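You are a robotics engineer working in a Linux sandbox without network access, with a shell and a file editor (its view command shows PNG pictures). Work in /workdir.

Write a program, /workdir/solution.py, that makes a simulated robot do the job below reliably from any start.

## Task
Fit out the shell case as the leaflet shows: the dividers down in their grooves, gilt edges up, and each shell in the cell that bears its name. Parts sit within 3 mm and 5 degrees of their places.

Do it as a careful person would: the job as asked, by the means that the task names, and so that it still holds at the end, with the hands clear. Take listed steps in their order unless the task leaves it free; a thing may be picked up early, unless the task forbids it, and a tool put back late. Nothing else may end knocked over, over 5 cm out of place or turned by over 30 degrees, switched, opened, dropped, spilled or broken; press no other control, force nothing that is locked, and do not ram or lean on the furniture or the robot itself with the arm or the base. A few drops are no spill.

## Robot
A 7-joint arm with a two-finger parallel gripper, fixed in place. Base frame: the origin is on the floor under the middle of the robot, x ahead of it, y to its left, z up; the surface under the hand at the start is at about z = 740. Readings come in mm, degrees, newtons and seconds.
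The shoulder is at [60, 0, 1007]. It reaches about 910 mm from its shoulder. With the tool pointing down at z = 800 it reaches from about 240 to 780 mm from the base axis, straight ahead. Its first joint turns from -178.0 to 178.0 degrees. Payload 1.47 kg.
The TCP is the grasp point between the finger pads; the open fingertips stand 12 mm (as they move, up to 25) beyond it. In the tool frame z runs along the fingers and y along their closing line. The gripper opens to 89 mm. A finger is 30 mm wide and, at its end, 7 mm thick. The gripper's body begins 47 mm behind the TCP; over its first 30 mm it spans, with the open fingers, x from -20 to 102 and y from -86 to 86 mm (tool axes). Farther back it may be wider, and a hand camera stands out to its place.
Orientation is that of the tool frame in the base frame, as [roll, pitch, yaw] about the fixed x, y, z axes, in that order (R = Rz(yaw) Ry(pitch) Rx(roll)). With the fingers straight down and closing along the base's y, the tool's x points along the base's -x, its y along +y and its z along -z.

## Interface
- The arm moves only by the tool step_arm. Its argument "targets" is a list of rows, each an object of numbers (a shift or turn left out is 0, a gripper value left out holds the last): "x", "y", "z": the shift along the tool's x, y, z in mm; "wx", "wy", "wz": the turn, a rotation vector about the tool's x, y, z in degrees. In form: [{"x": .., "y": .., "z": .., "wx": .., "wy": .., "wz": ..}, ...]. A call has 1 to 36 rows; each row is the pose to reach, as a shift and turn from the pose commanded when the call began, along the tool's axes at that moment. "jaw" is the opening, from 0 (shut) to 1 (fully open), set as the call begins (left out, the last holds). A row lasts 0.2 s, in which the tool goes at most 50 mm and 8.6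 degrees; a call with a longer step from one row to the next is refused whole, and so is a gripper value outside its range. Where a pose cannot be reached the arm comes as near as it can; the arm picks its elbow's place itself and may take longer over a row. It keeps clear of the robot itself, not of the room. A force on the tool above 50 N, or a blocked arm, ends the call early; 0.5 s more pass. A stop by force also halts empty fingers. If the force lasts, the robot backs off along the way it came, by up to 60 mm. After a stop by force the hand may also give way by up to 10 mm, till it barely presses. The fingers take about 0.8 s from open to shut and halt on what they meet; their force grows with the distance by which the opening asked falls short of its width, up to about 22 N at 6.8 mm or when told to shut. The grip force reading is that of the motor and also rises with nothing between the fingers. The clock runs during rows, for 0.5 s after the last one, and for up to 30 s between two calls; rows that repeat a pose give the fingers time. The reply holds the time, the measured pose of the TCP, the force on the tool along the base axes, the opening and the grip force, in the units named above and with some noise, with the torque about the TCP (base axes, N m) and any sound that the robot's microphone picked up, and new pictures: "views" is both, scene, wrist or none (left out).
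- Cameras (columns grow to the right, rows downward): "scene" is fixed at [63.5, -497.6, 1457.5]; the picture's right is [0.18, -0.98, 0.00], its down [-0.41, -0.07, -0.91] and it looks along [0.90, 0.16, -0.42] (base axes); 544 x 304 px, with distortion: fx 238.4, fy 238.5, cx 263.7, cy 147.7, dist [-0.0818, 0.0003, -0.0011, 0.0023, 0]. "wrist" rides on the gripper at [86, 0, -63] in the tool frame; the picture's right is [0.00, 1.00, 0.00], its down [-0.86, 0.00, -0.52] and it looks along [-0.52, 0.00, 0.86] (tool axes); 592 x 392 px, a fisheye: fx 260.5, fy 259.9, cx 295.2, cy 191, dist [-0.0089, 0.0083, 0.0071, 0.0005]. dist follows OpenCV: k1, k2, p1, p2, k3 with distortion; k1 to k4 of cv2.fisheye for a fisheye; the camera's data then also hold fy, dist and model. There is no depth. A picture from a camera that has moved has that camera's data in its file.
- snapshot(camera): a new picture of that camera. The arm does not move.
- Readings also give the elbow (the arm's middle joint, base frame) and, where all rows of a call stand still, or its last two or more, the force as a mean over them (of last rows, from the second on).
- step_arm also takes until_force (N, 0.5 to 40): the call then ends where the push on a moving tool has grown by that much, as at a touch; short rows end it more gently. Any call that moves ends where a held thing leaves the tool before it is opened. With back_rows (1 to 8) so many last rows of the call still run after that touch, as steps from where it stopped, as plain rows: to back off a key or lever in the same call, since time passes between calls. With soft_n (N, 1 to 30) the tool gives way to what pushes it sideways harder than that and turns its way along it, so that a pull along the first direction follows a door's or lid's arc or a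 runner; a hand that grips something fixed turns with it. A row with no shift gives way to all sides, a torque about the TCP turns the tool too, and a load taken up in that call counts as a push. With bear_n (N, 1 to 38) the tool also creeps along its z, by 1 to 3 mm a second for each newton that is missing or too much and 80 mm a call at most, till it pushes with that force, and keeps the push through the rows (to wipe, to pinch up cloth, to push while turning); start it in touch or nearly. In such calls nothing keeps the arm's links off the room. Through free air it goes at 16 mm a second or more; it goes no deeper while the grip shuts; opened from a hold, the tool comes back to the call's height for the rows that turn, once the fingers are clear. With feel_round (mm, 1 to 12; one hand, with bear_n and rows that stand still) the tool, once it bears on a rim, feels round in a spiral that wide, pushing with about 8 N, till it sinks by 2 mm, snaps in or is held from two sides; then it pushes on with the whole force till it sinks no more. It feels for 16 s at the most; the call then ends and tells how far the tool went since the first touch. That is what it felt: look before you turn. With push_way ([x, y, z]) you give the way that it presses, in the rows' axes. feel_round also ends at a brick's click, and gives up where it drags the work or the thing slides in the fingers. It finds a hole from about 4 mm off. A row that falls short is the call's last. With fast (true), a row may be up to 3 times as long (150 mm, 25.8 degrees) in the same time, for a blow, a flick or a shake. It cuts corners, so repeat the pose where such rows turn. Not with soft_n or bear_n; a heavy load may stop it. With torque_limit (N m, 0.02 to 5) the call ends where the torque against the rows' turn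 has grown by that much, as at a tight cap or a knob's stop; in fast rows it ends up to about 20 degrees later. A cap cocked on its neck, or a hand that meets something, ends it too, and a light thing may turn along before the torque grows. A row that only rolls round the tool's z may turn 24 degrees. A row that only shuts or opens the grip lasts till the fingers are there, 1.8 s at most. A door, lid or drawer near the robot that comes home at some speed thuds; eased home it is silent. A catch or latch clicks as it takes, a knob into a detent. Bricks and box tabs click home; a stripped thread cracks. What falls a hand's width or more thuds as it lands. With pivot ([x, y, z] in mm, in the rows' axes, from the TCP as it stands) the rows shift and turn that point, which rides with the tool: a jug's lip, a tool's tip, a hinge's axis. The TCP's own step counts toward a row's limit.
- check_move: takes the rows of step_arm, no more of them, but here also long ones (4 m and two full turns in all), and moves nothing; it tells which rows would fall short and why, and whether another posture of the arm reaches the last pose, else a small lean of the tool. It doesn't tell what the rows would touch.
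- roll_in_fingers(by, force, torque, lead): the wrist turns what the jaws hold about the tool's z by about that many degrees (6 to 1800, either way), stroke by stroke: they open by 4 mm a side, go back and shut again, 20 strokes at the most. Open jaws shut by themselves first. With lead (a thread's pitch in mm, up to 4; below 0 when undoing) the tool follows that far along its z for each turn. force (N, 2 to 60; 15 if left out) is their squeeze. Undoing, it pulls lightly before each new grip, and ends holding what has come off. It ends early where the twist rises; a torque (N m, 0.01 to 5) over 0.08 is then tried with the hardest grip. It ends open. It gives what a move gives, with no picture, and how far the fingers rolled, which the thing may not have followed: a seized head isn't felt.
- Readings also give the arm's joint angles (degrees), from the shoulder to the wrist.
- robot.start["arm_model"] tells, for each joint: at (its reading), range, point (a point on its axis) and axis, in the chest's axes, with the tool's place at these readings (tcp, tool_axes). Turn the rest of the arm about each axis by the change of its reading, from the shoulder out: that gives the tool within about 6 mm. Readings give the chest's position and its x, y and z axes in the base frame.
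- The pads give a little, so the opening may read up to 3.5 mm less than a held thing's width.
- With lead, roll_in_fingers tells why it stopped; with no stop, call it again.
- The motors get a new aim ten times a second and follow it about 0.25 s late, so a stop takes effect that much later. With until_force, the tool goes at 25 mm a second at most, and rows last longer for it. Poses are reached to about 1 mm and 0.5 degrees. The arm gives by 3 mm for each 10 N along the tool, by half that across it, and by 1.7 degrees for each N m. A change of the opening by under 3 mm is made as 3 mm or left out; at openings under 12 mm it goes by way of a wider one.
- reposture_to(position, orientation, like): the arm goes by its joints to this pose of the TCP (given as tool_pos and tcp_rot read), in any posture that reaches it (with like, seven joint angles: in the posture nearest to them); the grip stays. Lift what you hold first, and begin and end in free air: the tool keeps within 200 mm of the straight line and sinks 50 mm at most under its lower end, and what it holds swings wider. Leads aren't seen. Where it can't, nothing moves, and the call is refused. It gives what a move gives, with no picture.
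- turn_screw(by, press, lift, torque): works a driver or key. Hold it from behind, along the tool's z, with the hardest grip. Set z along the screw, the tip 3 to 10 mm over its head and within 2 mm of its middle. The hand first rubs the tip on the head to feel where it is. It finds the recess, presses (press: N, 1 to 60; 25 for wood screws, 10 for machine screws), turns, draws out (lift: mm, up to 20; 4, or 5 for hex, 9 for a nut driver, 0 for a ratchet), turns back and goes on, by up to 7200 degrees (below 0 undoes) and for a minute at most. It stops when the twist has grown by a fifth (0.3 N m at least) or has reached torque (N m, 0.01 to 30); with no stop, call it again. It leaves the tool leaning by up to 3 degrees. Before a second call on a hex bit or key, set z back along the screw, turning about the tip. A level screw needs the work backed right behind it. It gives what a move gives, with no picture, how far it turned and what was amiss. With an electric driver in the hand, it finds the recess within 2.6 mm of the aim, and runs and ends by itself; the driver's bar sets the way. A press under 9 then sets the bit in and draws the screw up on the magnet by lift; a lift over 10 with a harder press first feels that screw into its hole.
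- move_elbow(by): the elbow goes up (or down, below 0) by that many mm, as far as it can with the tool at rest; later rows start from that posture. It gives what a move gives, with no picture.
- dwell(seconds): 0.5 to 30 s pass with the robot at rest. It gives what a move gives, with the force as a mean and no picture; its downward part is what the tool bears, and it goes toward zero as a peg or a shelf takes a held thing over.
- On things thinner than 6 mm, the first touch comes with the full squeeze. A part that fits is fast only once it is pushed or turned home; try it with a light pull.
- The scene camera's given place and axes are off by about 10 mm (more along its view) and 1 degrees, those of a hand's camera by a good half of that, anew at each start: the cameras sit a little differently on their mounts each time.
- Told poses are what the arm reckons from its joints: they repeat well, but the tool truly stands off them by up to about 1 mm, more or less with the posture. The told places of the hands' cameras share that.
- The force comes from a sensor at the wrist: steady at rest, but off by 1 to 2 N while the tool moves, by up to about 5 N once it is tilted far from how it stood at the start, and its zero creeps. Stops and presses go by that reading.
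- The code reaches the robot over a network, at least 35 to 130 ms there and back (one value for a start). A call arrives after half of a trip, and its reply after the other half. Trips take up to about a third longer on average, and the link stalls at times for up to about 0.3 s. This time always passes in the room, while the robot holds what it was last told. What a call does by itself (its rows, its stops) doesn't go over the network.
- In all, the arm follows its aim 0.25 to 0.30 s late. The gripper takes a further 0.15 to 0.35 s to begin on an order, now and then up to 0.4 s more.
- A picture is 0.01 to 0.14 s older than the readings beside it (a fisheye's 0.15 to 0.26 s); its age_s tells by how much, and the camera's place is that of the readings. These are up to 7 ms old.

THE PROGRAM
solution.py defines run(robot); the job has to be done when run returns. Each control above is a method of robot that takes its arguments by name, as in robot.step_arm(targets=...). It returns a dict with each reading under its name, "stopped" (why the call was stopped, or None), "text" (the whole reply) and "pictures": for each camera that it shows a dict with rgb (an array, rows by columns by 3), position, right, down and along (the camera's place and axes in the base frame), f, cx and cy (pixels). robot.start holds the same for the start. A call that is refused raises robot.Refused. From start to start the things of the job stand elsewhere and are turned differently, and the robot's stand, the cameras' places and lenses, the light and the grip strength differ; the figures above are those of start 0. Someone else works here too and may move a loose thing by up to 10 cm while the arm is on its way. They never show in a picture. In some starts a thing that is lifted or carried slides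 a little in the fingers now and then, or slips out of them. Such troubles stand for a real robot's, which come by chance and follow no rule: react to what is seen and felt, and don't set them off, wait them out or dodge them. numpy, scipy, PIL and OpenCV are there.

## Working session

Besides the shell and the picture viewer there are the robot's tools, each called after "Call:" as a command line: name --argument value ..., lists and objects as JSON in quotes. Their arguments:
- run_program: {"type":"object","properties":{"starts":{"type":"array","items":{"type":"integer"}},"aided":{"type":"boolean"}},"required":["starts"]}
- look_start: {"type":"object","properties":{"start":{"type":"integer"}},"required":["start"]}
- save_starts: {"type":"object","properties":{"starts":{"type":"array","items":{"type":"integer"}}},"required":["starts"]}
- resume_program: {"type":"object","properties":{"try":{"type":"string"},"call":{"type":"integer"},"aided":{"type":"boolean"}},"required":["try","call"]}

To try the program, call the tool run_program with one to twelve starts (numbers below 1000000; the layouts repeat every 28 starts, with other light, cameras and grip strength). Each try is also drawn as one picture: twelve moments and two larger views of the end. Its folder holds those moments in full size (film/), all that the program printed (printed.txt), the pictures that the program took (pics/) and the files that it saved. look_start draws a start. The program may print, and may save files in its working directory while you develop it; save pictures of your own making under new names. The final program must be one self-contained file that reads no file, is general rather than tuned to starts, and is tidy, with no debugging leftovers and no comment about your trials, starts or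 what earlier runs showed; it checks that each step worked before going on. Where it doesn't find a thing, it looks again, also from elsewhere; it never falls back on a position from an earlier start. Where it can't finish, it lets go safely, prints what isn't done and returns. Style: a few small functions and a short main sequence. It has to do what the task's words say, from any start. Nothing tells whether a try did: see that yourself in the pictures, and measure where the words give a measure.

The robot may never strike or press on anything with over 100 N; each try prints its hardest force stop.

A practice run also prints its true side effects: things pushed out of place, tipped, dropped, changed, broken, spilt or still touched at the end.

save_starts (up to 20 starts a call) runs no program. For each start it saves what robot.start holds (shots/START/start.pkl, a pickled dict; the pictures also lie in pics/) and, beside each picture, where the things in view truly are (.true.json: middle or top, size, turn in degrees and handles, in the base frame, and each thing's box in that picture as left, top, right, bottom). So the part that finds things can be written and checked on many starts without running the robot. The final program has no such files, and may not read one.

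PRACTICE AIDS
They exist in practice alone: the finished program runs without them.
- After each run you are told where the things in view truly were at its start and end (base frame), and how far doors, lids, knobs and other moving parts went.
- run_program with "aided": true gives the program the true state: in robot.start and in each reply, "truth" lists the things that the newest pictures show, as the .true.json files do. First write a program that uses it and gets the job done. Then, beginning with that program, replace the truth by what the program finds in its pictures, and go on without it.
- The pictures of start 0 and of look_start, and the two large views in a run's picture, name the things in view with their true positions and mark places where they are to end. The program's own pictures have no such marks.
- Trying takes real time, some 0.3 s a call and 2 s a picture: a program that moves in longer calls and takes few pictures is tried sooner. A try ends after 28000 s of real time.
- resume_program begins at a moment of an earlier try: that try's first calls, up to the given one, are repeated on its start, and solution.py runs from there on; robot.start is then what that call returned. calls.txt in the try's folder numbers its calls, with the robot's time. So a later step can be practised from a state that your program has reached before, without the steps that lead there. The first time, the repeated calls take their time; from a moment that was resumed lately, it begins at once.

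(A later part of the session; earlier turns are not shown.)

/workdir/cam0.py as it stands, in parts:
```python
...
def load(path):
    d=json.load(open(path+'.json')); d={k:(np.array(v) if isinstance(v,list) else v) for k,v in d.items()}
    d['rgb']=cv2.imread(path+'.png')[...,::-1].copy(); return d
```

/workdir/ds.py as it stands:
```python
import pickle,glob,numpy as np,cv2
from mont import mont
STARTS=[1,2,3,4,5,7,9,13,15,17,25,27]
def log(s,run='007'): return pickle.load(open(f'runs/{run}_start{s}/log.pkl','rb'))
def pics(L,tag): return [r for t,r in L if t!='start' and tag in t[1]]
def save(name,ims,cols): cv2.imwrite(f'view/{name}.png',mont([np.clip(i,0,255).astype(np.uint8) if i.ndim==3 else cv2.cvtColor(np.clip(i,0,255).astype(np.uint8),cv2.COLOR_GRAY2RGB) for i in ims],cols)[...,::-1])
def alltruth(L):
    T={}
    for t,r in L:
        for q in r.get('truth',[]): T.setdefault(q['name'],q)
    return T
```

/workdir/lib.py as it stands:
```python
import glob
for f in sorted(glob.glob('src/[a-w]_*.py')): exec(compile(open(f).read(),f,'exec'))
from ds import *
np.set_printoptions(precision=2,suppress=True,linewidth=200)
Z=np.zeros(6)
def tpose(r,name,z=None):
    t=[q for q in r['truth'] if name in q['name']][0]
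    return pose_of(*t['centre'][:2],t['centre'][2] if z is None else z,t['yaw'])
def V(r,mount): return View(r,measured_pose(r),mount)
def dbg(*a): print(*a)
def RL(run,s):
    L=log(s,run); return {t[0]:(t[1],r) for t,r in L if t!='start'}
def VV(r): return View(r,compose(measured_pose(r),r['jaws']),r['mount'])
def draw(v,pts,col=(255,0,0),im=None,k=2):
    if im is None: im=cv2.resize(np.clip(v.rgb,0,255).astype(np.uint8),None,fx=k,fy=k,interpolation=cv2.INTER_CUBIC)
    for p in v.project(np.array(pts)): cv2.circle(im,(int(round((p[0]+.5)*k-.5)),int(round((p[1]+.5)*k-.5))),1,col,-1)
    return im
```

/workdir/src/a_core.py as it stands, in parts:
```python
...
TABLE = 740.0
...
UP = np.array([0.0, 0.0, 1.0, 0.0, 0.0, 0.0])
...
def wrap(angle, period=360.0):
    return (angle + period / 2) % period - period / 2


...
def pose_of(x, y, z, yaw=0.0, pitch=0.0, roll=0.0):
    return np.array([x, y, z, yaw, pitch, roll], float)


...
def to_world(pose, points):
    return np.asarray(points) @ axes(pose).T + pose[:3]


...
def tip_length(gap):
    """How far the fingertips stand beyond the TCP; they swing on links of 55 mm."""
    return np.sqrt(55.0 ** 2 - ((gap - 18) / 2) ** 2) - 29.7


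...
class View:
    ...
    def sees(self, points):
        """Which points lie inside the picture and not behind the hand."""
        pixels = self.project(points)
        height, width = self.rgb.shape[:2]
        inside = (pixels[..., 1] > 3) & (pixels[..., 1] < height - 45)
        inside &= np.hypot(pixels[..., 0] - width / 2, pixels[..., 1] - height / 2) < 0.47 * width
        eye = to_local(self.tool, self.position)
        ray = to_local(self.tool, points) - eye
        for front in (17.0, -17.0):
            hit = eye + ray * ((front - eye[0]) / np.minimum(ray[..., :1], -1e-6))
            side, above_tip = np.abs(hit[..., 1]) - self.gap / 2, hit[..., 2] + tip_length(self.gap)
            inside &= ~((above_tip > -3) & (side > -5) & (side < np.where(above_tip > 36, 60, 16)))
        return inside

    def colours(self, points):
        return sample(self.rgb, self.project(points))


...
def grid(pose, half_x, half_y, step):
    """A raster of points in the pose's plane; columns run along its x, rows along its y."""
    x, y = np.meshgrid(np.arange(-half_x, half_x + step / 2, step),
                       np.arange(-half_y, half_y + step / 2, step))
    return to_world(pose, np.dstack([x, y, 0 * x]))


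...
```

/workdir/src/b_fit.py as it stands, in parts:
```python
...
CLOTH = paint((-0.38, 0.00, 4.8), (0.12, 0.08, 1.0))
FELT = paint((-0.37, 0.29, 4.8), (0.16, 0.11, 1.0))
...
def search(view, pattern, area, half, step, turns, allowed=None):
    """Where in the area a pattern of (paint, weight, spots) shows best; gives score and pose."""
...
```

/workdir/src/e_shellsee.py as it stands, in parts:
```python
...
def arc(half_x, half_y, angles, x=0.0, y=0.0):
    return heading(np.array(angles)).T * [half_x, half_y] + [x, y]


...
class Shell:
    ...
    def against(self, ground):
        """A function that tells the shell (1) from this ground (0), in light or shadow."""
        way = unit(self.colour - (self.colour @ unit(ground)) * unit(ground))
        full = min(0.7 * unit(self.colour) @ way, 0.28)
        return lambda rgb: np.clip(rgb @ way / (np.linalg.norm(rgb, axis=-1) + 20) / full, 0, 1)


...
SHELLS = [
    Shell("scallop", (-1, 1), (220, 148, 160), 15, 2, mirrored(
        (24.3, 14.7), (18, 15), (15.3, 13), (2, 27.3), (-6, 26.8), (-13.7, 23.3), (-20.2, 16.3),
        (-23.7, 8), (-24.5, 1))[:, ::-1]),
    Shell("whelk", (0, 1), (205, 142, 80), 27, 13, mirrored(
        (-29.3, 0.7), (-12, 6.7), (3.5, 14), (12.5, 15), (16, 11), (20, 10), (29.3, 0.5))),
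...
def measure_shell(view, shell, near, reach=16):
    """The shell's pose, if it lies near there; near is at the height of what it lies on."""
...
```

View /workdir/view/a.png

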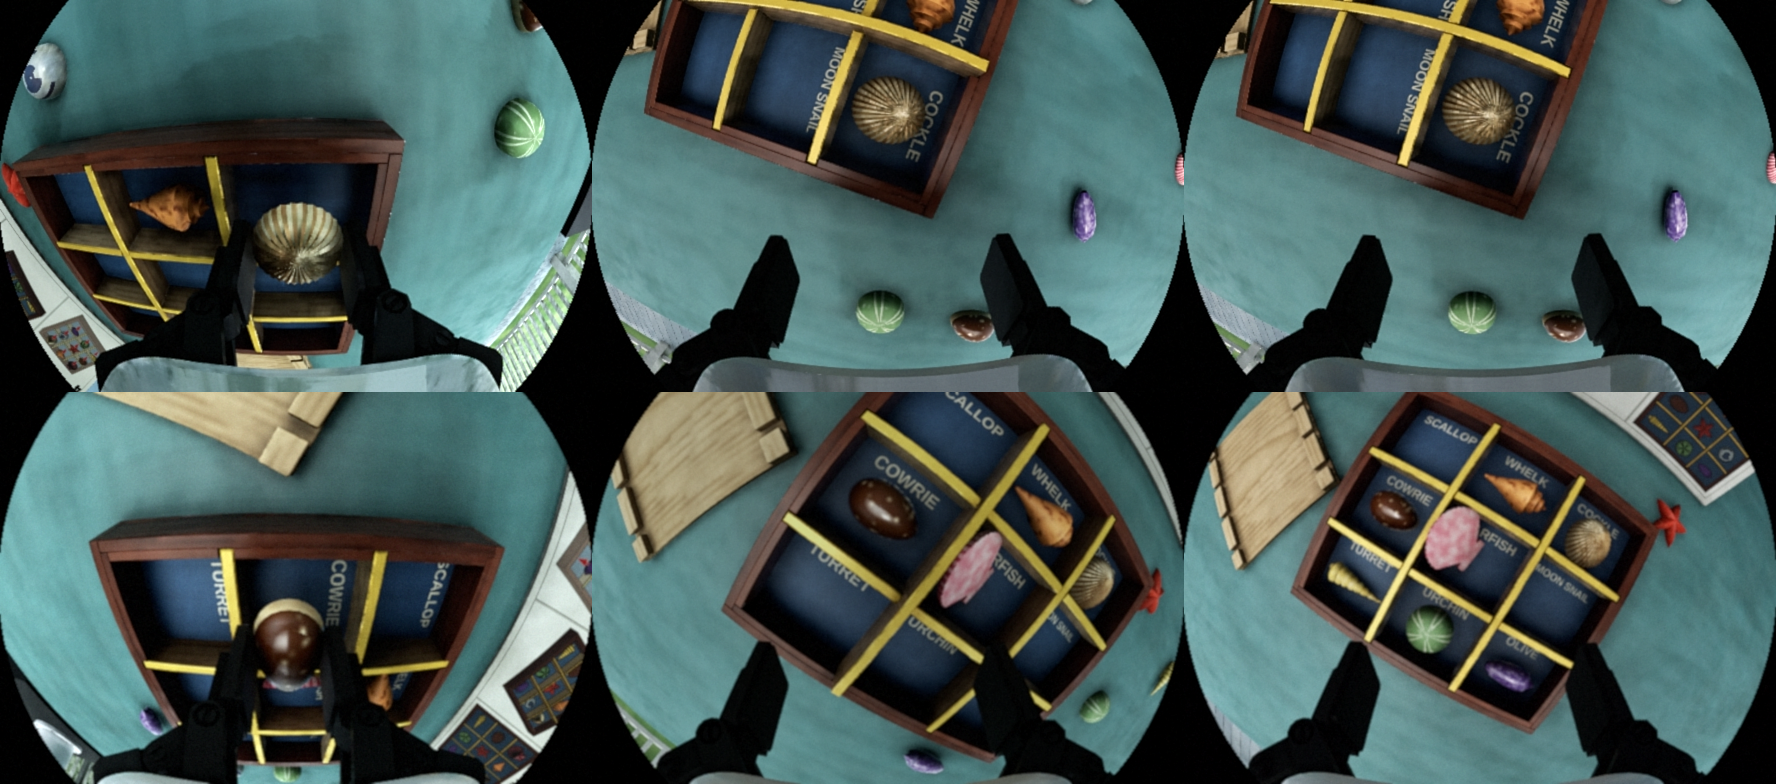

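```bash
cd /workdir && f(){ sed -n $2p runs/013_start$1/calls_log.txt | sed 's/ j \[.*\] {/ {/' | cut -c1-190; echo; }; f 5 668,671; f 1 388,391; f 1 832,833; f 1 892,895; f 4 757,761; f 4 793,796; cat > t2.py <<'E'
from lib import *
ims=[]
for s,k in ((1,476),(5,436),(5,655),(1,831),(4,754),(4,767)):
    R=RL('013',s); v=VV(R[k][1]); ims.append(v.rgb)
save('a',ims,3)
E
python t2.py
```

```text
668 1047.3 place_shell>take_shell>open_to [519.5, 308.2, 826.4, 33.7, 15.1, -0.2] e [-0.7, 0.1, -0.3, 0.0] F [-0.7, 0.6, 0.5] [-0.1, -0.1, -0.03] g 24.4 0.0 {'jaw': 0.27487759487814356}  
669 1049.6 place_shell>take_shell>travel [590.4, 345.0, 813.5, -8.9, -0.0, -0.0] e [-0.6, -0.1, -0.5, 0.0] F [-0.8, -0.2, 0.3] [0.01, -0.11, -0.01] g 24.4 0.1 {}  
670 1050.4 place_shell>take_shell>travel [590.7, 345.3, 806.8, -8.9, -0.0, -0.0] e [-0.3, 0.2, -0.2, 0.0] F [-0.2, 0.3, 0.2] [-0.05, -0.05, 0.0] g 24.4 0.2 {}  
671 1053.0 place_shell>take_shell>feel_down [590.6, 345.1, 783.4, -8.8, -0.0, -0.0] e [-0.4, -0.0, 6.5, 0.1] F [-0.5, -0.4, 0.6] [-0.01, -0.07, 0.0] g 24.4 0.1 {'until_force': 3.0} stopped i

388 630.3 place_shell>take_shell>open_to [584.5, 133.9, 826.3, 14.2, 15.2, 0.1] e [-0.2, 0.2, -0.5, -0.0] F [0.0, -0.2, -0.7] [0.04, -0.03, 0.01] g 34.7 0.1 {'jaw': 0.38797152984604893}  
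389 631.9 place_shell>take_shell>travel [649.5, 147.1, 813.7, -8.9, -0.3, -0.1] e [0.3, 0.0, -0.3, -0.2] F [-0.4, -0.2, -0.9] [0.03, -0.07, 0.01] g 34.7 0.0 {}  
390 632.7 place_shell>take_shell>travel [649.9, 147.6, 806.8, -8.8, -0.2, 0.0] e [0.7, 0.5, 0.2, -0.1] F [0.0, 0.0, -0.4] [0.0, -0.02, 0.01] g 34.7 0.1 {}  
391 634.9 place_shell>take_shell>feel_down [649.6, 147.5, 790.6, -8.8, -0.2, 0.0] e [0.4, 0.4, 14.2, -0.1] F [0.1, -0.2, -0.4] [0.01, 0.0, 0.0] g 34.7 0.1 {'until_force': 3.0} stopped in row

832 1383.9 attempt>place_shell>lay_in_cell [669.0, 212.7, 807.5, 172.5, 0.2, -0.3] e [-1.0, 0.2, -0.5, -0.0] F [0.4, 0.4, -0.6] [-0.04, 0.07, 0.02] g 18.8 19.0 {}  
833 1386.3 place_shell>lay_in_cell>feel_down [671.0, 214.1, 786.5, 172.0, 0.5, 0.0] e [1.0, 1.6, 9.5, -0.5] F [0.6, 0.4, -0.9] [-0.06, 0.1, 0.02] g 18.8 18.7 {'until_force': 3.0}  [('out of 

892 1486.5 place_shell>take_shell>open_to [268.0, 3.5, 839.7, 54.9, 4.9, 0.0] e [-0.9, 0.5, 0.1, 0.0] F [1.1, 0.7, -0.5] [-0.12, 0.16, 0.03] g 51.5 0.0 {'jaw': 0.5820224719101124}  
893 1488.0 place_shell>take_shell>travel [318.2, 72.0, 813.4, 56.6, -0.0, -0.1] e [-1.2, 0.7, -0.6, -0.2] F [1.0, 0.5, -0.9] [-0.08, 0.15, 0.02] g 51.5 0.1 {}  
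894 1489.2 place_shell>take_shell>travel [319.1, 71.5, 799.0, 56.6, -0.0, -0.1] e [-0.3, 0.2, 0.0, -0.2] F [1.1, 0.8, -0.8] [-0.13, 0.17, 0.03] g 51.5 0.1 {}  
895 1491.4 place_shell>take_shell>feel_down [318.5, 72.0, 782.3, 56.6, 0.1, -0.1] e [-0.9, 0.7, 14.7, -0.2] F [1.0, 0.9, -0.6] [-0.14, 0.16, 0.02] g 51.5 0.1 {'until_force': 3.0}  [('out of 

757 1187.6 place_shell>take_shell>travel [709.2, 110.3, 799.4, 45.1, -0.2, -0.0] e [-0.2, -0.2, 1.4, -0.1] F [0.0, -0.5, -0.2] [0.08, 0.01, 0.01] g 58.9 0.1 {}  
758 1190.5 place_shell>take_shell>feel_down [709.0, 110.1, 766.6, 45.1, -0.3, -0.0] e [-0.4, -0.4, 0.3, -0.1] F [0.2, -0.8, -0.8] [0.13, 0.02, 0.0] g 58.9 0.1 {'until_force': 3.0}  
759 1192.4 place_shell>take_shell>feel_down [709.5, 109.8, 761.2, 45.1, -0.2, -0.0] e [0.1, -0.7, 2.9, -0.1] F [0.0, -0.5, 0.1] [0.06, 0.03, 0.01] g 58.9 0.3 {'until_force': 3.0} stopped in 
760 1193.3 attempt>place_shell>take_shell [709.7, 110.0, 762.2, 45.1, -0.2, -0.0] e [0.3, -0.5, 0.1, -0.1] F [-0.1, -0.5, -0.8] [0.08, -0.02, -0.01] g 58.9 0.1 {}  
761 1194.7 take_shell>close_on>open_to [710.2, 110.5, 764.2, 45.1, -0.0, -0.0] e [0.8, -0.0, 2.1, -0.1] F [1.1, -0.3, 1.7] [0.13, 0.04, -0.02] g 39.9 0.3 {'jaw': 0.4526884924137682}  

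793 1248.4 place_shell>take_shell>feel_down [736.4, 134.4, 769.2, 71.6, 10.1, -0.0] e [-0.2, -1.0, 0.6, 0.2] F [-0.2, -0.7, -0.7] [0.13, -0.04, 0.01] g 58.9 0.1 {'until_force': 3.0}  
794 1250.3 place_shell>take_shell>feel_down [736.6, 134.5, 763.4, 71.6, 10.0, -0.0] e [-0.0, -0.9, 2.8, 0.2] F [-0.7, -0.1, -0.2] [0.02, -0.09, -0.01] g 58.9 0.0 {'until_force': 3.0} stopped
795 1251.2 attempt>place_shell>take_shell [736.5, 134.2, 764.6, 71.6, 10.1, 0.1] e [-0.1, -1.2, 0.3, 0.2] F [-0.5, -0.2, -0.7] [0.05, -0.09, -0.02] g 58.9 0.0 {}  
796 1252.8 take_shell>close_on>open_to [737.9, 135.3, 767.7, 71.6, 10.2, -0.3] e [1.3, -0.1, 3.4, 0.2] F [-0.2, -0.2, 2.7] [0.03, -0.15, -0.03] g 40.3 0.8 {'jaw': 0.4526884924137682}  
```

View /workdir/view/a.png

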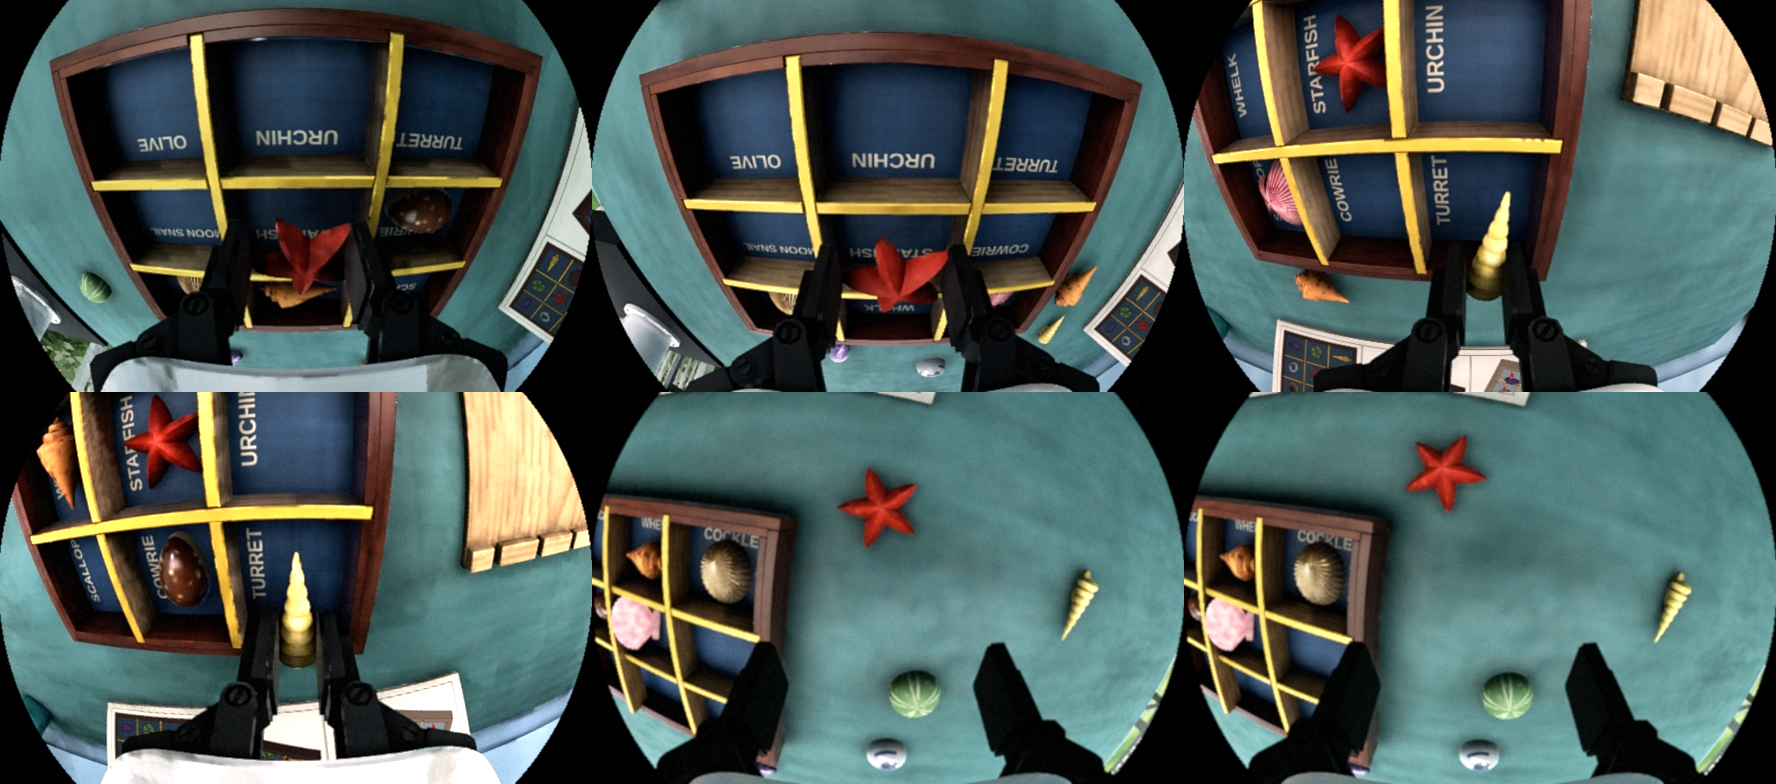

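```bash
cd /workdir && g(){ sed -n $2p runs/013_start$1/calls_log.txt | sed -E 's/ e \[.* j \[/ j[/; s/\] \{.*\} /] /' | cut -c1-170; echo; }; python - <<'E'
import re
for s in (1,4,5):
    out=[]
    for l in open(f'runs/013_start{s}/calls_log.txt'):
        j=eval(re.search(r' j (\[.*?\])',l).group(1)); n=int(l.split()[0])
        bad=abs(j[2])>70 or j[5]<5 or abs(j[4])>100
        if bad: out.append(n)
    rs=[];
    for n in out:
        if rs and n==rs[-1][1]+1: rs[-1][1]=n
        else: rs.append([n,n])
    print(s,rs)
E
g 1 814,834;  grep -m2 "out of" runs/013_start1/calls_log.txt | cut -c200-; g 5 404,418
```

```text
1 [[364, 366], [407, 410], [430, 430], [799, 970]]
4 []
5 [[56, 61], [65, 72], [77, 126], [129, 129], [151, 155], [159, 166], [169, 239], [245, 245], [264, 265], [351, 719], [723, 723], [734, 740]]
814 1351.1 survey>look_from>look [459.9, 0.3, 979.3, -0.1, 0.1, -0.1] j[76, 82, -121, 122, 66, 111, -53]  
815 1353.1 survey>look_from>travel [364.8, 257.0, 979.8, 40.2, -0.0, -0.4] j[110, 91, -125, 122, 70, 120, -57]  
816 1355.0 survey>look_from>look [365.9, 257.3, 979.5, 40.1, -0.0, -0.2] j[110, 91, -125, 122, 70, 120, -57]  
817 1356.1 attempt>let_go>withdraw [365.8, 257.3, 979.6, 40.1, 0.1, -0.2] j[110, 91, -125, 122, 70, 120, -57]  
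818 1357.1 place_shell>locate_shell>open_to [365.8, 257.3, 979.6, 40.1, 0.1, -0.2] j[110, 91, -125, 122, 70, 120, -57]  
819 1360.8 look_down>look_from>travel [574.8, -105.3, 848.8, -11.8, 15.0, 0.1] j[61, 93, -102, 122, 98, 92, -48]  
820 1362.5 look_down>look_from>travel [574.3, -106.0, 826.2, -11.8, 14.9, 0.1] j[61, 94, -98, 123, 100, 89, -49]  
821 1363.5 look_down>look_from>look [574.3, -105.9, 826.3, -11.8, 15.0, 0.1] j[61, 94, -98, 123, 100, 89, -49]  
822 1365.9 place_shell>take_shell>open_to [574.3, -105.9, 826.3, -11.8, 15.0, 0.1] j[61, 94, -98, 123, 100, 89, -49]  
823 1368.8 place_shell>take_shell>travel [635.3, -131.7, 812.5, 61.1, -0.1, 0.1] j[40, 92, -100, 92, 92, 100, -113]  
824 1369.6 place_shell>take_shell>travel [635.6, -131.3, 799.4, 61.0, -0.0, 0.0] j[40, 93, -98, 92, 93, 98, -113]  
825 1372.6 place_shell>take_shell>feel_down [635.1, -132.0, 768.9, 61.0, -0.1, 0.1] j[40, 95, -96, 92, 95, 96, -113]  
826 1374.3 place_shell>take_shell>feel_down [635.3, -131.9, 765.2, 61.0, -0.0, 0.0] j[40, 95, -96, 92, 95, 96, -113] stopped in row 6: the force on the tool changed by as
827 1375.2 attempt>place_shell>take_shell [635.2, -131.8, 767.6, 61.0, -0.0, 0.0] j[40, 95, -96, 93, 95, 96, -113]  
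828 1376.8 take_shell>close_on>open_to [635.1, -131.7, 767.7, 61.0, -0.0, 0.0] j[40, 95, -96, 93, 95, 96, -113]  
829 1378.5 attempt>place_shell>take_shell [634.9, -131.4, 813.1, 61.0, -0.1, 0.1] j[40, 92, -99, 92, 92, 99, -113]  
830 1381.9 place_shell>lay_in_cell>travel [671.5, 215.5, 814.0, 172.6, 0.1, -0.2] j[46, 116, -140, 76, 136, 124, -175]  
831 1382.9 place_shell>lay_in_cell>look [671.5, 215.4, 814.1, 172.5, 0.1, -0.3] j[46, 116, -140, 76, 136, 124, -175]  
832 1383.9 attempt>place_shell>lay_in_cell [669.0, 212.7, 807.5, 172.5, 0.2, -0.3] j[47, 117, -139, 77, 136, 124, -176]  
833 1386.3 place_shell>lay_in_cell>feel_down [671.0, 214.1, 786.5, 172.0, 0.5, 0.0] j[47, 118, -138, 76, 136, 122, -175]  [('out of reach, approached as far as the a', 'r
834 1387.4 attempt>let_go>travel [671.3, 214.8, 849.0, 172.0, 0.5, 0.1] j[45, 112, -141, 73, 134, 127, -175]  

ntil_force': 3.0}  [('out of reach, approached as far as the a', 'row 9 (row 9: joint 2, 7 at its end (1 is at the shoulder); short by 4.0 mm and 0.0 degree')]
until_force': 3.0}  [('out of reach, approached as far as the a', 'row 9 (row 9: joint 2, 7 at its end (1 is at the shoulder); short by 4.0 mm and 0.0 degree')]
404 603.2 look_down>look_from>travel [413.8, 205.9, 849.6, 90.2, -0.0, 0.2] j[-100, 1, 130, 139, -1, 42, -59]  
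405 605.7 look_down>look_from>travel [356.6, 173.3, 850.3, 30.3, 15.2, -0.1] j[-128, 23, 153, 165, -24, 23, 17]  
406 606.5 look_down>look_from>travel [356.8, 172.6, 826.9, 30.4, 15.1, -0.2] j[-125, 18, 149, 165, -27, 17, 19]  
407 607.5 look_down>look_from>look [356.8, 172.8, 827.2, 30.4, 15.2, -0.1] j[-125, 18, 149, 165, -27, 17, 19]  
408 608.6 place_shell>locate_shell>open_to [356.8, 172.8, 827.2, 30.4, 15.1, -0.1] j[-125, 18, 149, 165, -27, 17, 19]  
409 609.5 look_down>look_from>travel [356.1, 172.4, 849.7, 30.4, 15.2, -0.1] j[-125, 24, 150, 164, -28, 24, 19]  
410 611.5 look_down>look_from>travel [314.9, 7.8, 850.2, 1.4, 15.0, -0.0] j[-165, 52, 157, 180, -29, 37, 18]  
411 612.3 look_down>look_from>travel [315.1, 7.9, 847.0, 1.4, 15.0, -0.0] j[-165, 51, 156, 180, -30, 36, 18]  [('out of reach, approached as far as the a', "row 1 (row 1:
412 613.1 attempt>let_go>withdraw [315.1, 8.0, 847.1, 1.4, 15.1, -0.0] j[-165, 51, 156, 180, -30, 36, 18]  
413 614.0 place_shell>locate_shell>open_to [315.1, 8.0, 847.1, 1.4, 15.0, -0.0] j[-165, 51, 156, 180, -30, 36, 18]  
414 614.8 look_down>look_from>travel [315.1, 8.0, 850.6, 1.5, 15.1, -0.0] j[-164, 52, 156, 180, -30, 38, 18]  
415 615.6 look_down>look_from>travel [345.3, 7.9, 849.6, 1.5, 14.9, -0.0] j[-158, 41, 151, 174, -34, 32, 23]  
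416 616.4 look_down>look_from>travel [345.3, 7.7, 849.8, 1.4, 15.1, -0.0] j[-157, 41, 149, 174, -36, 32, 24]  
417 617.4 look_down>look_from>travel [315.0, 7.0, 850.4, 1.4, 15.2, 0.1] j[-164, 52, 156, 180, -30, 38, 19]  
418 618.2 look_down>look_from>travel [315.2, 7.2, 848.7, 1.4, 15.0, 0.0] j[-164, 52, 156, 180, -31, 37, 19]  [('out of reach, approached as far as the a', "row 1 (row 1: 
```

```bash
cd /workdir && python - <<'E'
s=open('src/a_core.py').read()
old=s[s.index("        for front in (17.0, -17.0):"):s.index("        return inside\n")]
new='''        for front in (17.0, -17.0):
            part = (front - eye[0]) / np.minimum(ray[..., :1], -1e-6)
            hit = eye + ray * part
            side, above_tip = np.abs(hit[..., 1]) - self.gap / 2, hit[..., 2] + tip_length(self.gap)
            inside &= ~((part[..., 0] < 1) & (above_tip > -3) & (side > -5)
                        & (side < np.where(above_tip > 36, 60, 16)))
'''
s=s.replace(old,new); open('src/a_core.py','w').write(s)
E
cat > incell.py <<'E'
from lib import *
import re
def incell(run,s):
    R=RL(run,s); out=[]
    for l in open(f'runs/{run}_start{s}/dbg.txt'):
        m=re.match(r'(\d+)  see (.*?) (\S+) (\S+) \[(.*)\]',l)
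        if m:
            p=[float(x) for x in m.group(5).split()]
            sh=[x for x in SHELLS if x.name==m.group(2)][0]
            out.append((int(m.group(1)),sh,pose_of(*p),VV(R[int(m.group(1))][1]),float(m.group(3)),float(m.group(4))))
    return out
E
cat > t2.py <<'E'
from incell import *
ims=[]
for s,ks in ((1,(348,360,387,397,684,486,320,966)),(4,(570,582,594,749,924,901,1143,544)),(5,(407,257,446,638,667,708,736))):
  for k,sh,p,v,sc,share in incell('013',s):
    if k in ks:
        q=p+sh.level*UP
        c=v.colours(grid(q,40,40,0.4))
        around=v.colours(grid(q,36,36,3)).reshape(-1,3)
        g=np.average(around,axis=0,weights=CLOTH(around)+FELT(around)+1e-9)
        m=sh.against(g)(c)
        c=np.clip(c*1.3,0,255).astype(np.uint8).copy()
        for o in sh.outline: cv2.circle(c,(int(round((o[0]+40)/.4)),int(round((o[1]+40)/.4))),1,(0,255,0),-1)
        ims+=[c[::-1],(m*255)[::-1]]
save('a',ims,8)
E
python t2.py
```

```text
(no output)
```

View /workdir/view/a.png

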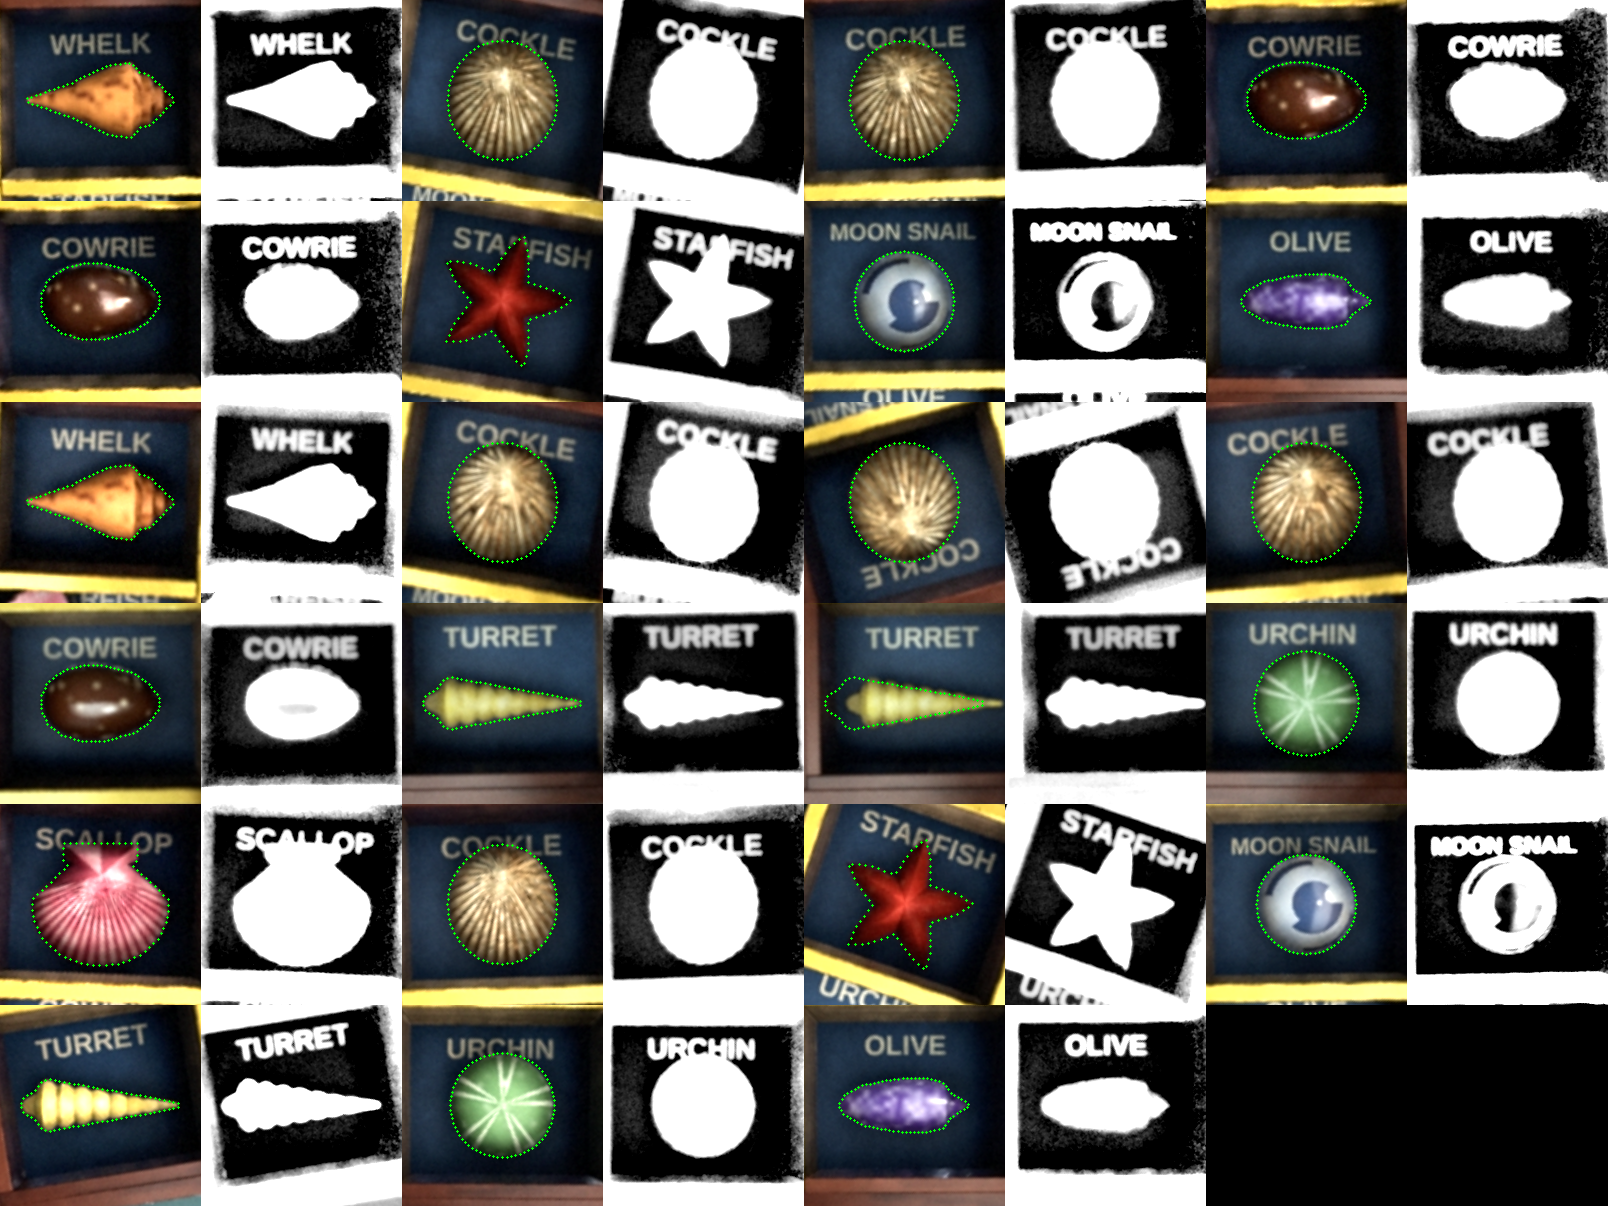

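```bash
cd /workdir && python - <<'E'
import pickle
d=pickle.load(open('shellviews.pkl','rb')); print(type(d),len(d)); 
x=d[0] if isinstance(d,list) else list(d.items())[0]
print([type(i) if not isinstance(i,(str,int)) else i for i in x]); 
if isinstance(d,dict): print(type(x[1][0]), [type(i) for i in x[1][0]], len(x[1]))
m=pickle.load(open('mounts.pkl','rb')); print(list(m.items())[:2])
E
```

```text
<class 'dict'> 9
['scallop', <class 'list'>]
<class 'tuple'> [<class 'int'>, <class 'dict'>, <class 'numpy.ndarray'>, <class 'numpy.ndarray'>, <class 'numpy.float64'>] 12
[(1, (array([-1.03170537,  3.19486863, -4.43793917, -0.67867439,  0.13257053,
       -0.06449866]), array([568.51343375, 155.72226817, 774.        , 173.25097158,
        -0.        ,   0.        ]))), (2, (array([-1.90000385,  0.41715792, -2.77493868, -0.24012731,  0.8227974 ,
       -0.35718845]), array([ 625.32384026,  144.1899609 ,  774.        , -169.34377193,
         -0.        ,    0.        ])))]
```

```bash
cd /workdir && cat > t2.py <<'E'
from incell import *
D=pickle.load(open('shellviews.pkl','rb'))
print(D['cockle'][0][2],D['cockle'][0][3],D['cockle'][0][4])
ims=[]
def dome(sh,pose,half,step):
    P=grid(pose_of(0,0,0),half,half,step)
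    R=np.abs(sh.outline[:,:2]).max(axis=0)
    P[...,2]=(sh.height-sh.level)*np.sqrt(np.clip(1-((P[...,:2]/R)**2).sum(-1),0,1))
    return to_world(pose,P)
for sh in SHELLS:
  if sh.name in('cockle','urchin','moon snail'):
    acc=[]
    for s,r,mount,tp,_ in D[sh.name]:
        v=V(r,mount); sc,share,p=measure_shell(v,sh,pose_of(*tp[:2],TABLE))
        if sh.name=='cockle': print(s,np.round(v.position-p[:3]),round(wrap(p[3]-tp[3]),1))
        c=v.colours(dome(sh,p+sh.level*UP,26,0.125))
        g=np.log(c[...,1]+12); acc.append(g-cv2.GaussianBlur(g,(0,0),20))
    A=np.array(acc)
    ims+=[(128+400*A.mean(0))[::-1],(600*A.std(0))[::-1]]
save('a',ims,4)
E
python t2.py
```

```text
[-1.03  3.19 -4.44 -0.68  0.13 -0.06] [ 380. -157.  743. -125.    0.    0.] 0.698704871691476
1 [  0.   1. 170.] -0.0
2 [  2.   1. 168.] 1.3
3 [  0.   5. 171.] -0.1
4 [  1.  -1. 165.] -0.8
5 [  7.   4. 167.] 0.6
7 [  2.   4. 163.] 1.0
9 [  5.   0. 176.] -0.5
13 [  2.   1. 166.] -0.3
15 [  3.  -3. 170.] -0.4
17 [ -1.   0. 162.] -0.7
25 [ 10.  -2. 167.] -0.1
27 [  1.   0. 172.] -0.1Traceback (most recent call last):
  File "/workdir/t2.py", line 13, in <module>
    for s,r,mount,tp,_ in D[sh.name]:
                          ~^^^^^^^^^
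KeyError: 'moon snail'
```

View /workdir/view/a.png

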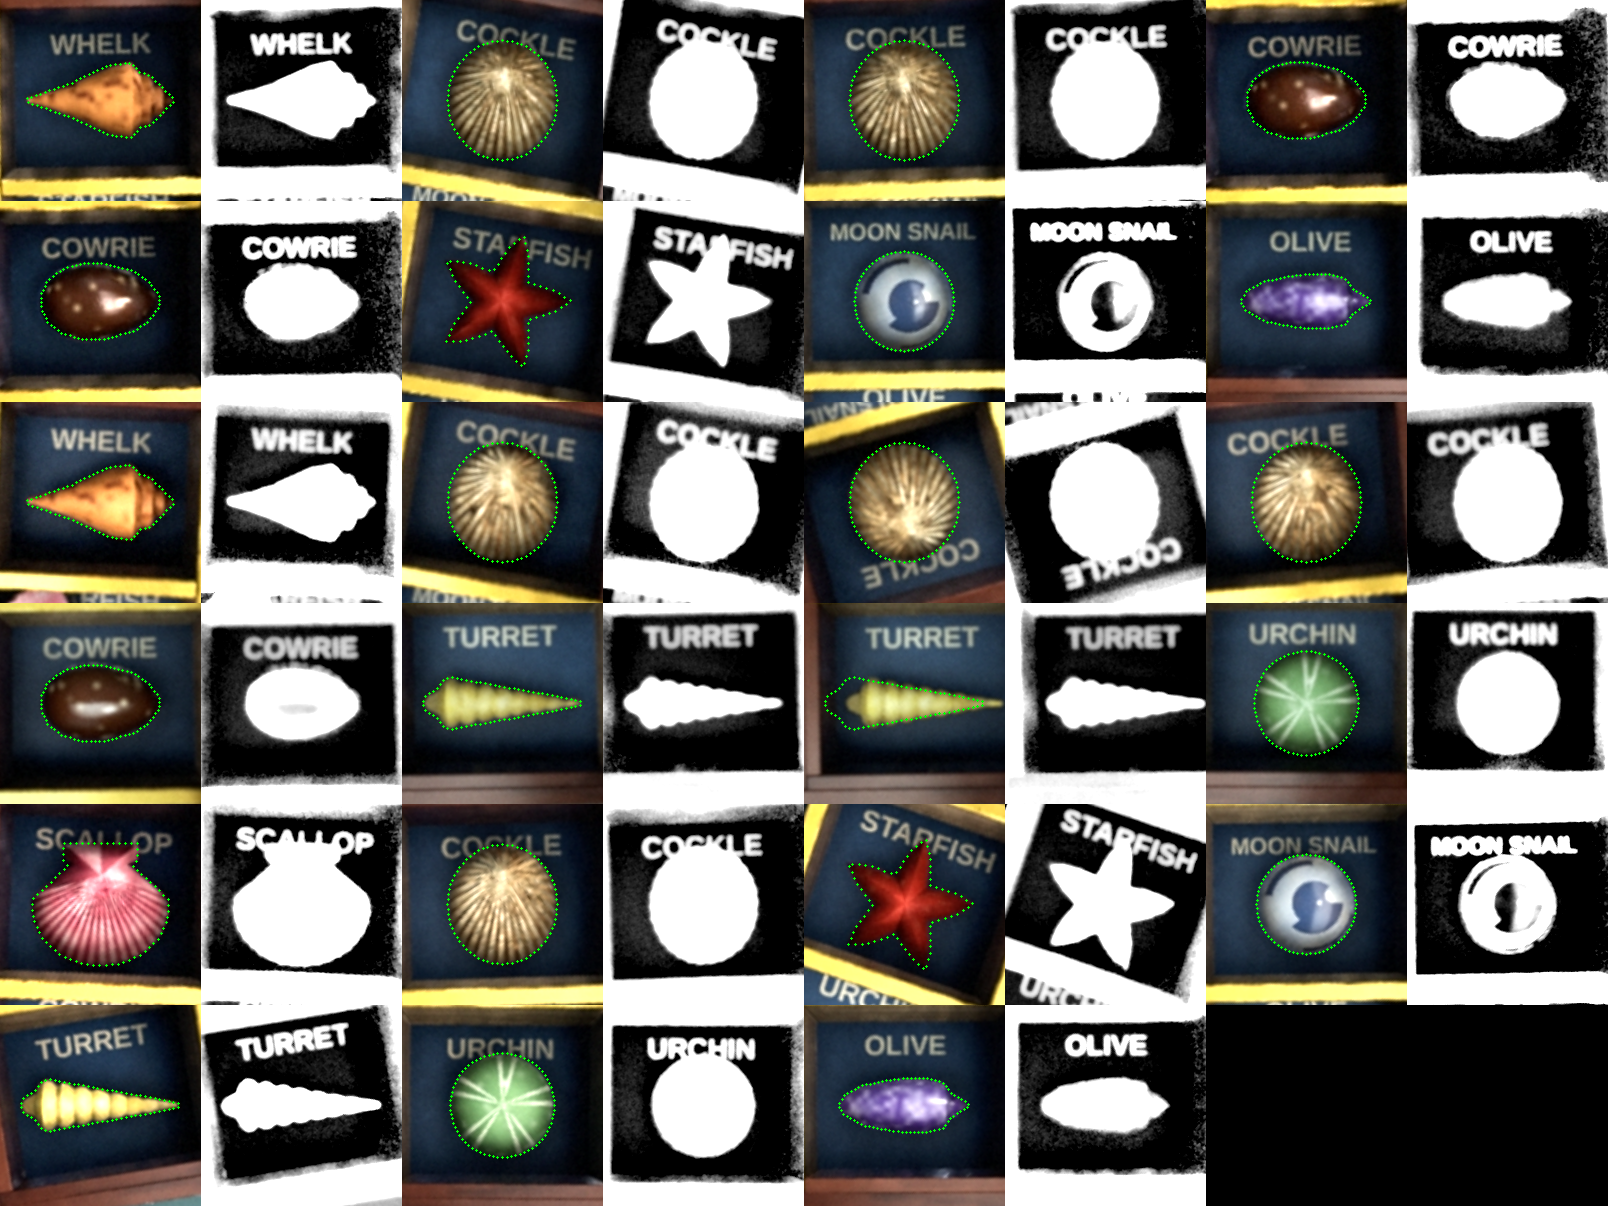

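```bash
cd /workdir && sed -i "s/in D\[sh.name\]/in D[sh.name.split()[0]]/; s/if sh.name=='cockle': print.*/pass/" t2.py && python t2.py
```

```text
[-1.03  3.19 -4.44 -0.68  0.13 -0.06] [ 380. -157.  743. -125.    0.    0.] 0.698704871691476
```

View /workdir/view/a.png

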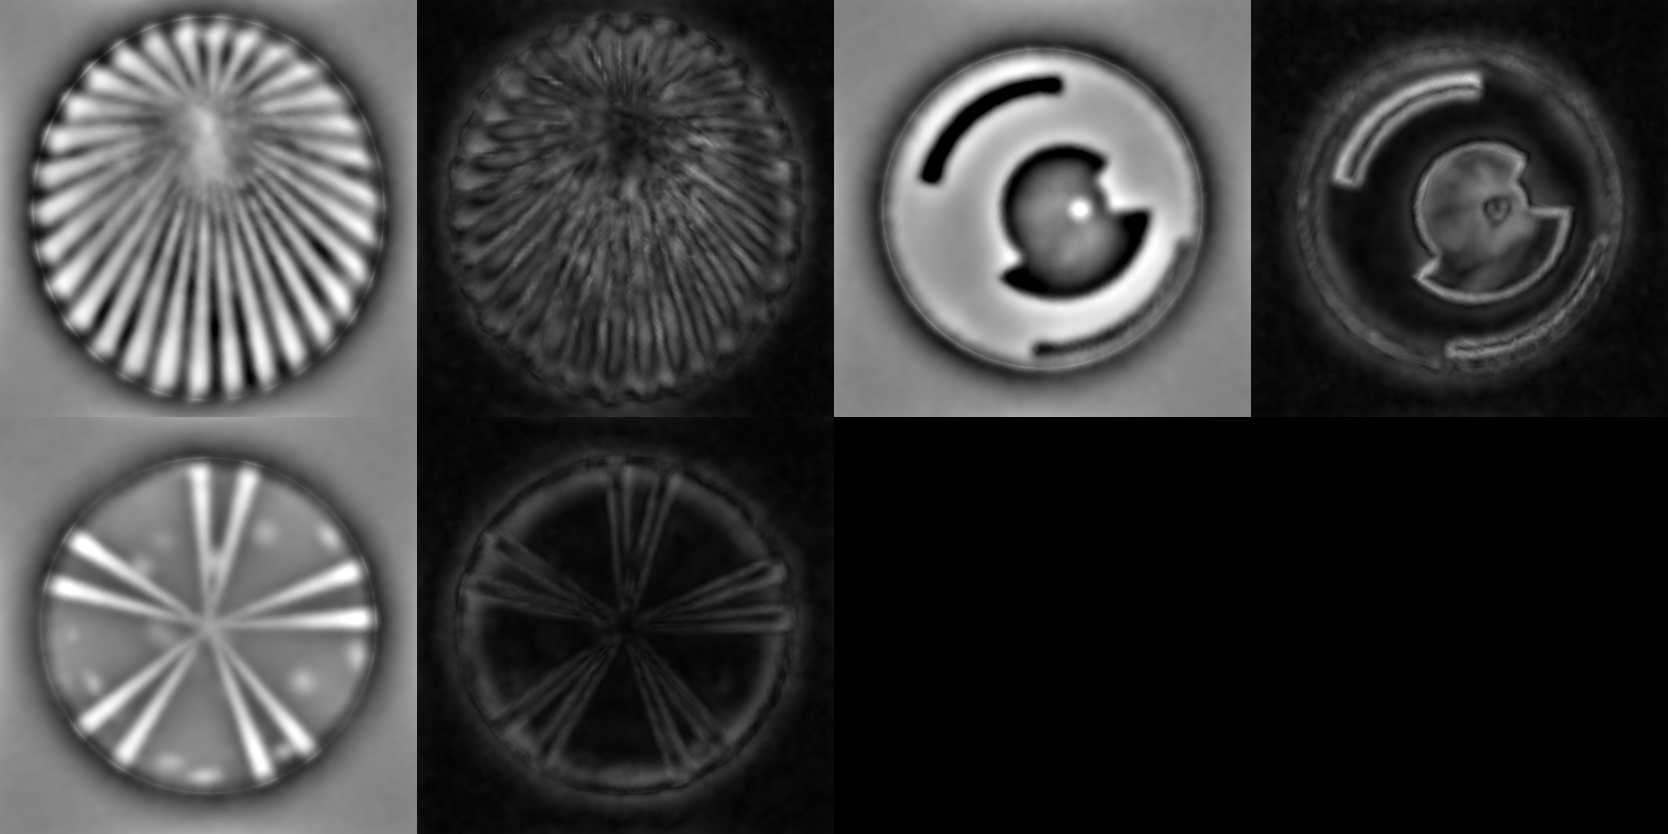

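```bash
cd /workdir && cat > t2.py <<'E'
from incell import *
D=pickle.load(open('shellviews.pkl','rb'))
def dome(sh,pose,half,step):
    P=grid(pose_of(0,0,0),half,half,step)
    R=np.abs(sh.outline[:,:2]).max(axis=0)
    P[...,2]=(sh.height-sh.level)*np.sqrt(np.clip(1-((P[...,:2]/R)**2).sum(-1),0,1))
    return to_world(pose,P)
def detail(v,sh,p):
    shade=np.log(v.colours(dome(sh,p+sh.level*UP,32,.25))[...,1]+12)
    return cv2.GaussianBlur(shade,(0,0),1.5)-cv2.GaussianBlur(shade,(0,0),8)
out={}
for sh in SHELLS:
  if sh.turns>1:
    L=[]
    for s,r,mount,tp,_ in D[sh.name.split()[0]]:
        v=V(r,mount); sc,share,p=measure_shell(v,sh,pose_of(*tp[:2],TABLE))
        e=wrap(p[3]-tp[3]); 
        if abs(e)>3: print(sh.name,s,e); p[3]=tp[3]
        L.append(('t%d'%s,detail(v,sh,p)))
    for s,cy in ((1,172.4),(4,268.7),(5,180.3)):
        for k,q,p,v,sc,share in incell('013',s):
            if q is sh and p[2]>745 and sc>.2 and (sh.name!='starfish' or k in(486,446,644,610)):
                if sh.name=='cockle' and k>600: continue
                L.append(('c%d_%d:%.0f'%(s,k,wrap(p[3]-cy)),detail(v,sh,p)))
    out[sh.name]=L
pickle.dump(out,open('details.pkl','wb'))
A=np.mean([d for n,d in out['cockle'] if n[0]=='t'],axis=0)
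def ribs(y,ph,a,b,fs): return np.concatenate([arc(a*f,b*f,np.arange(0,360,12)+ph,y=y*(1-f)) for f in fs])
for fs in ((.6,.7,.8,.9),(.4,.5,.6,.7,.8,.9)):
    r=optimize.minimize(lambda x:-ndimage.map_coordinates(A,((ribs(*x,fs)+32)*4).T[::-1],order=1).mean(),[12,3,21,23],method='Nelder-Mead'); print(r.x,r.fun)
for n in out:
    sh=[x for x in SHELLS if x.name==n][0]; R=np.abs(sh.outline[:,:2]).max(axis=0); m=sh.marks.copy().astype(float)
    for _ in range(4): m=sh.marks*(1-(sh.height-sh.level)*np.sqrt(np.clip(1-((m/R)**2).sum(1),0,1))/(168-sh.level))[:,None]
    if n!='cockle': print(n,np.round(m[-9:],1).tolist(),np.round(np.hypot(*m.T)[[0,2,4,-1]],1))
ims=[(128+900*np.mean([d for q,d in out[n] if q[0]=='t'],axis=0))[::-1] for n in out]
save('a',[cv2.resize(i,None,fx=1.4,fy=1.4) for i in ims],5)
E
python t2.py
```

```text
[10.5   2.66 21.77 23.85] -0.1403936743736267
[10.74  2.65 21.79 23.92] -0.10231278836727142
cowrie [[-19.3, 5.3], [8.5, 9.0], [8.4, 0.0], [-15.2, 6.7], [13.8, 7.1], [-1.9, 6.5], [-7.9, -1.9], [18.1, -3.3]] [20.   8.4 15.5 18.4]
starfish [[-13.9, 11.6], [14.1, 0.4], [4.5, -8.1], [-12.4, 5.8], [8.2, -1.9], [-0.7, 8.1], [8.8, -16.4]] [18.1  9.2  8.5 18.6]
moon snail [[5.0, -9.6], [6.3, -9.1], [7.5, -8.4], [8.7, -7.6], [9.6, -6.5], [10.5, -5.4], [11.2, -4.1], [11.6, -2.8], [11.9, -1.4]] [15.2 15.2 15.2 12. ]
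urchin [[10.1, -12.5], [14.9, 11.1], [-0.7, -18.9], [18.4, -3.7], [1.6, 7.7], [-5.1, -17.2], [11.7, -6.9], [-14.4, -7.2], [7.0, 11.6]] [10.2 13.  16.  13.5]
```

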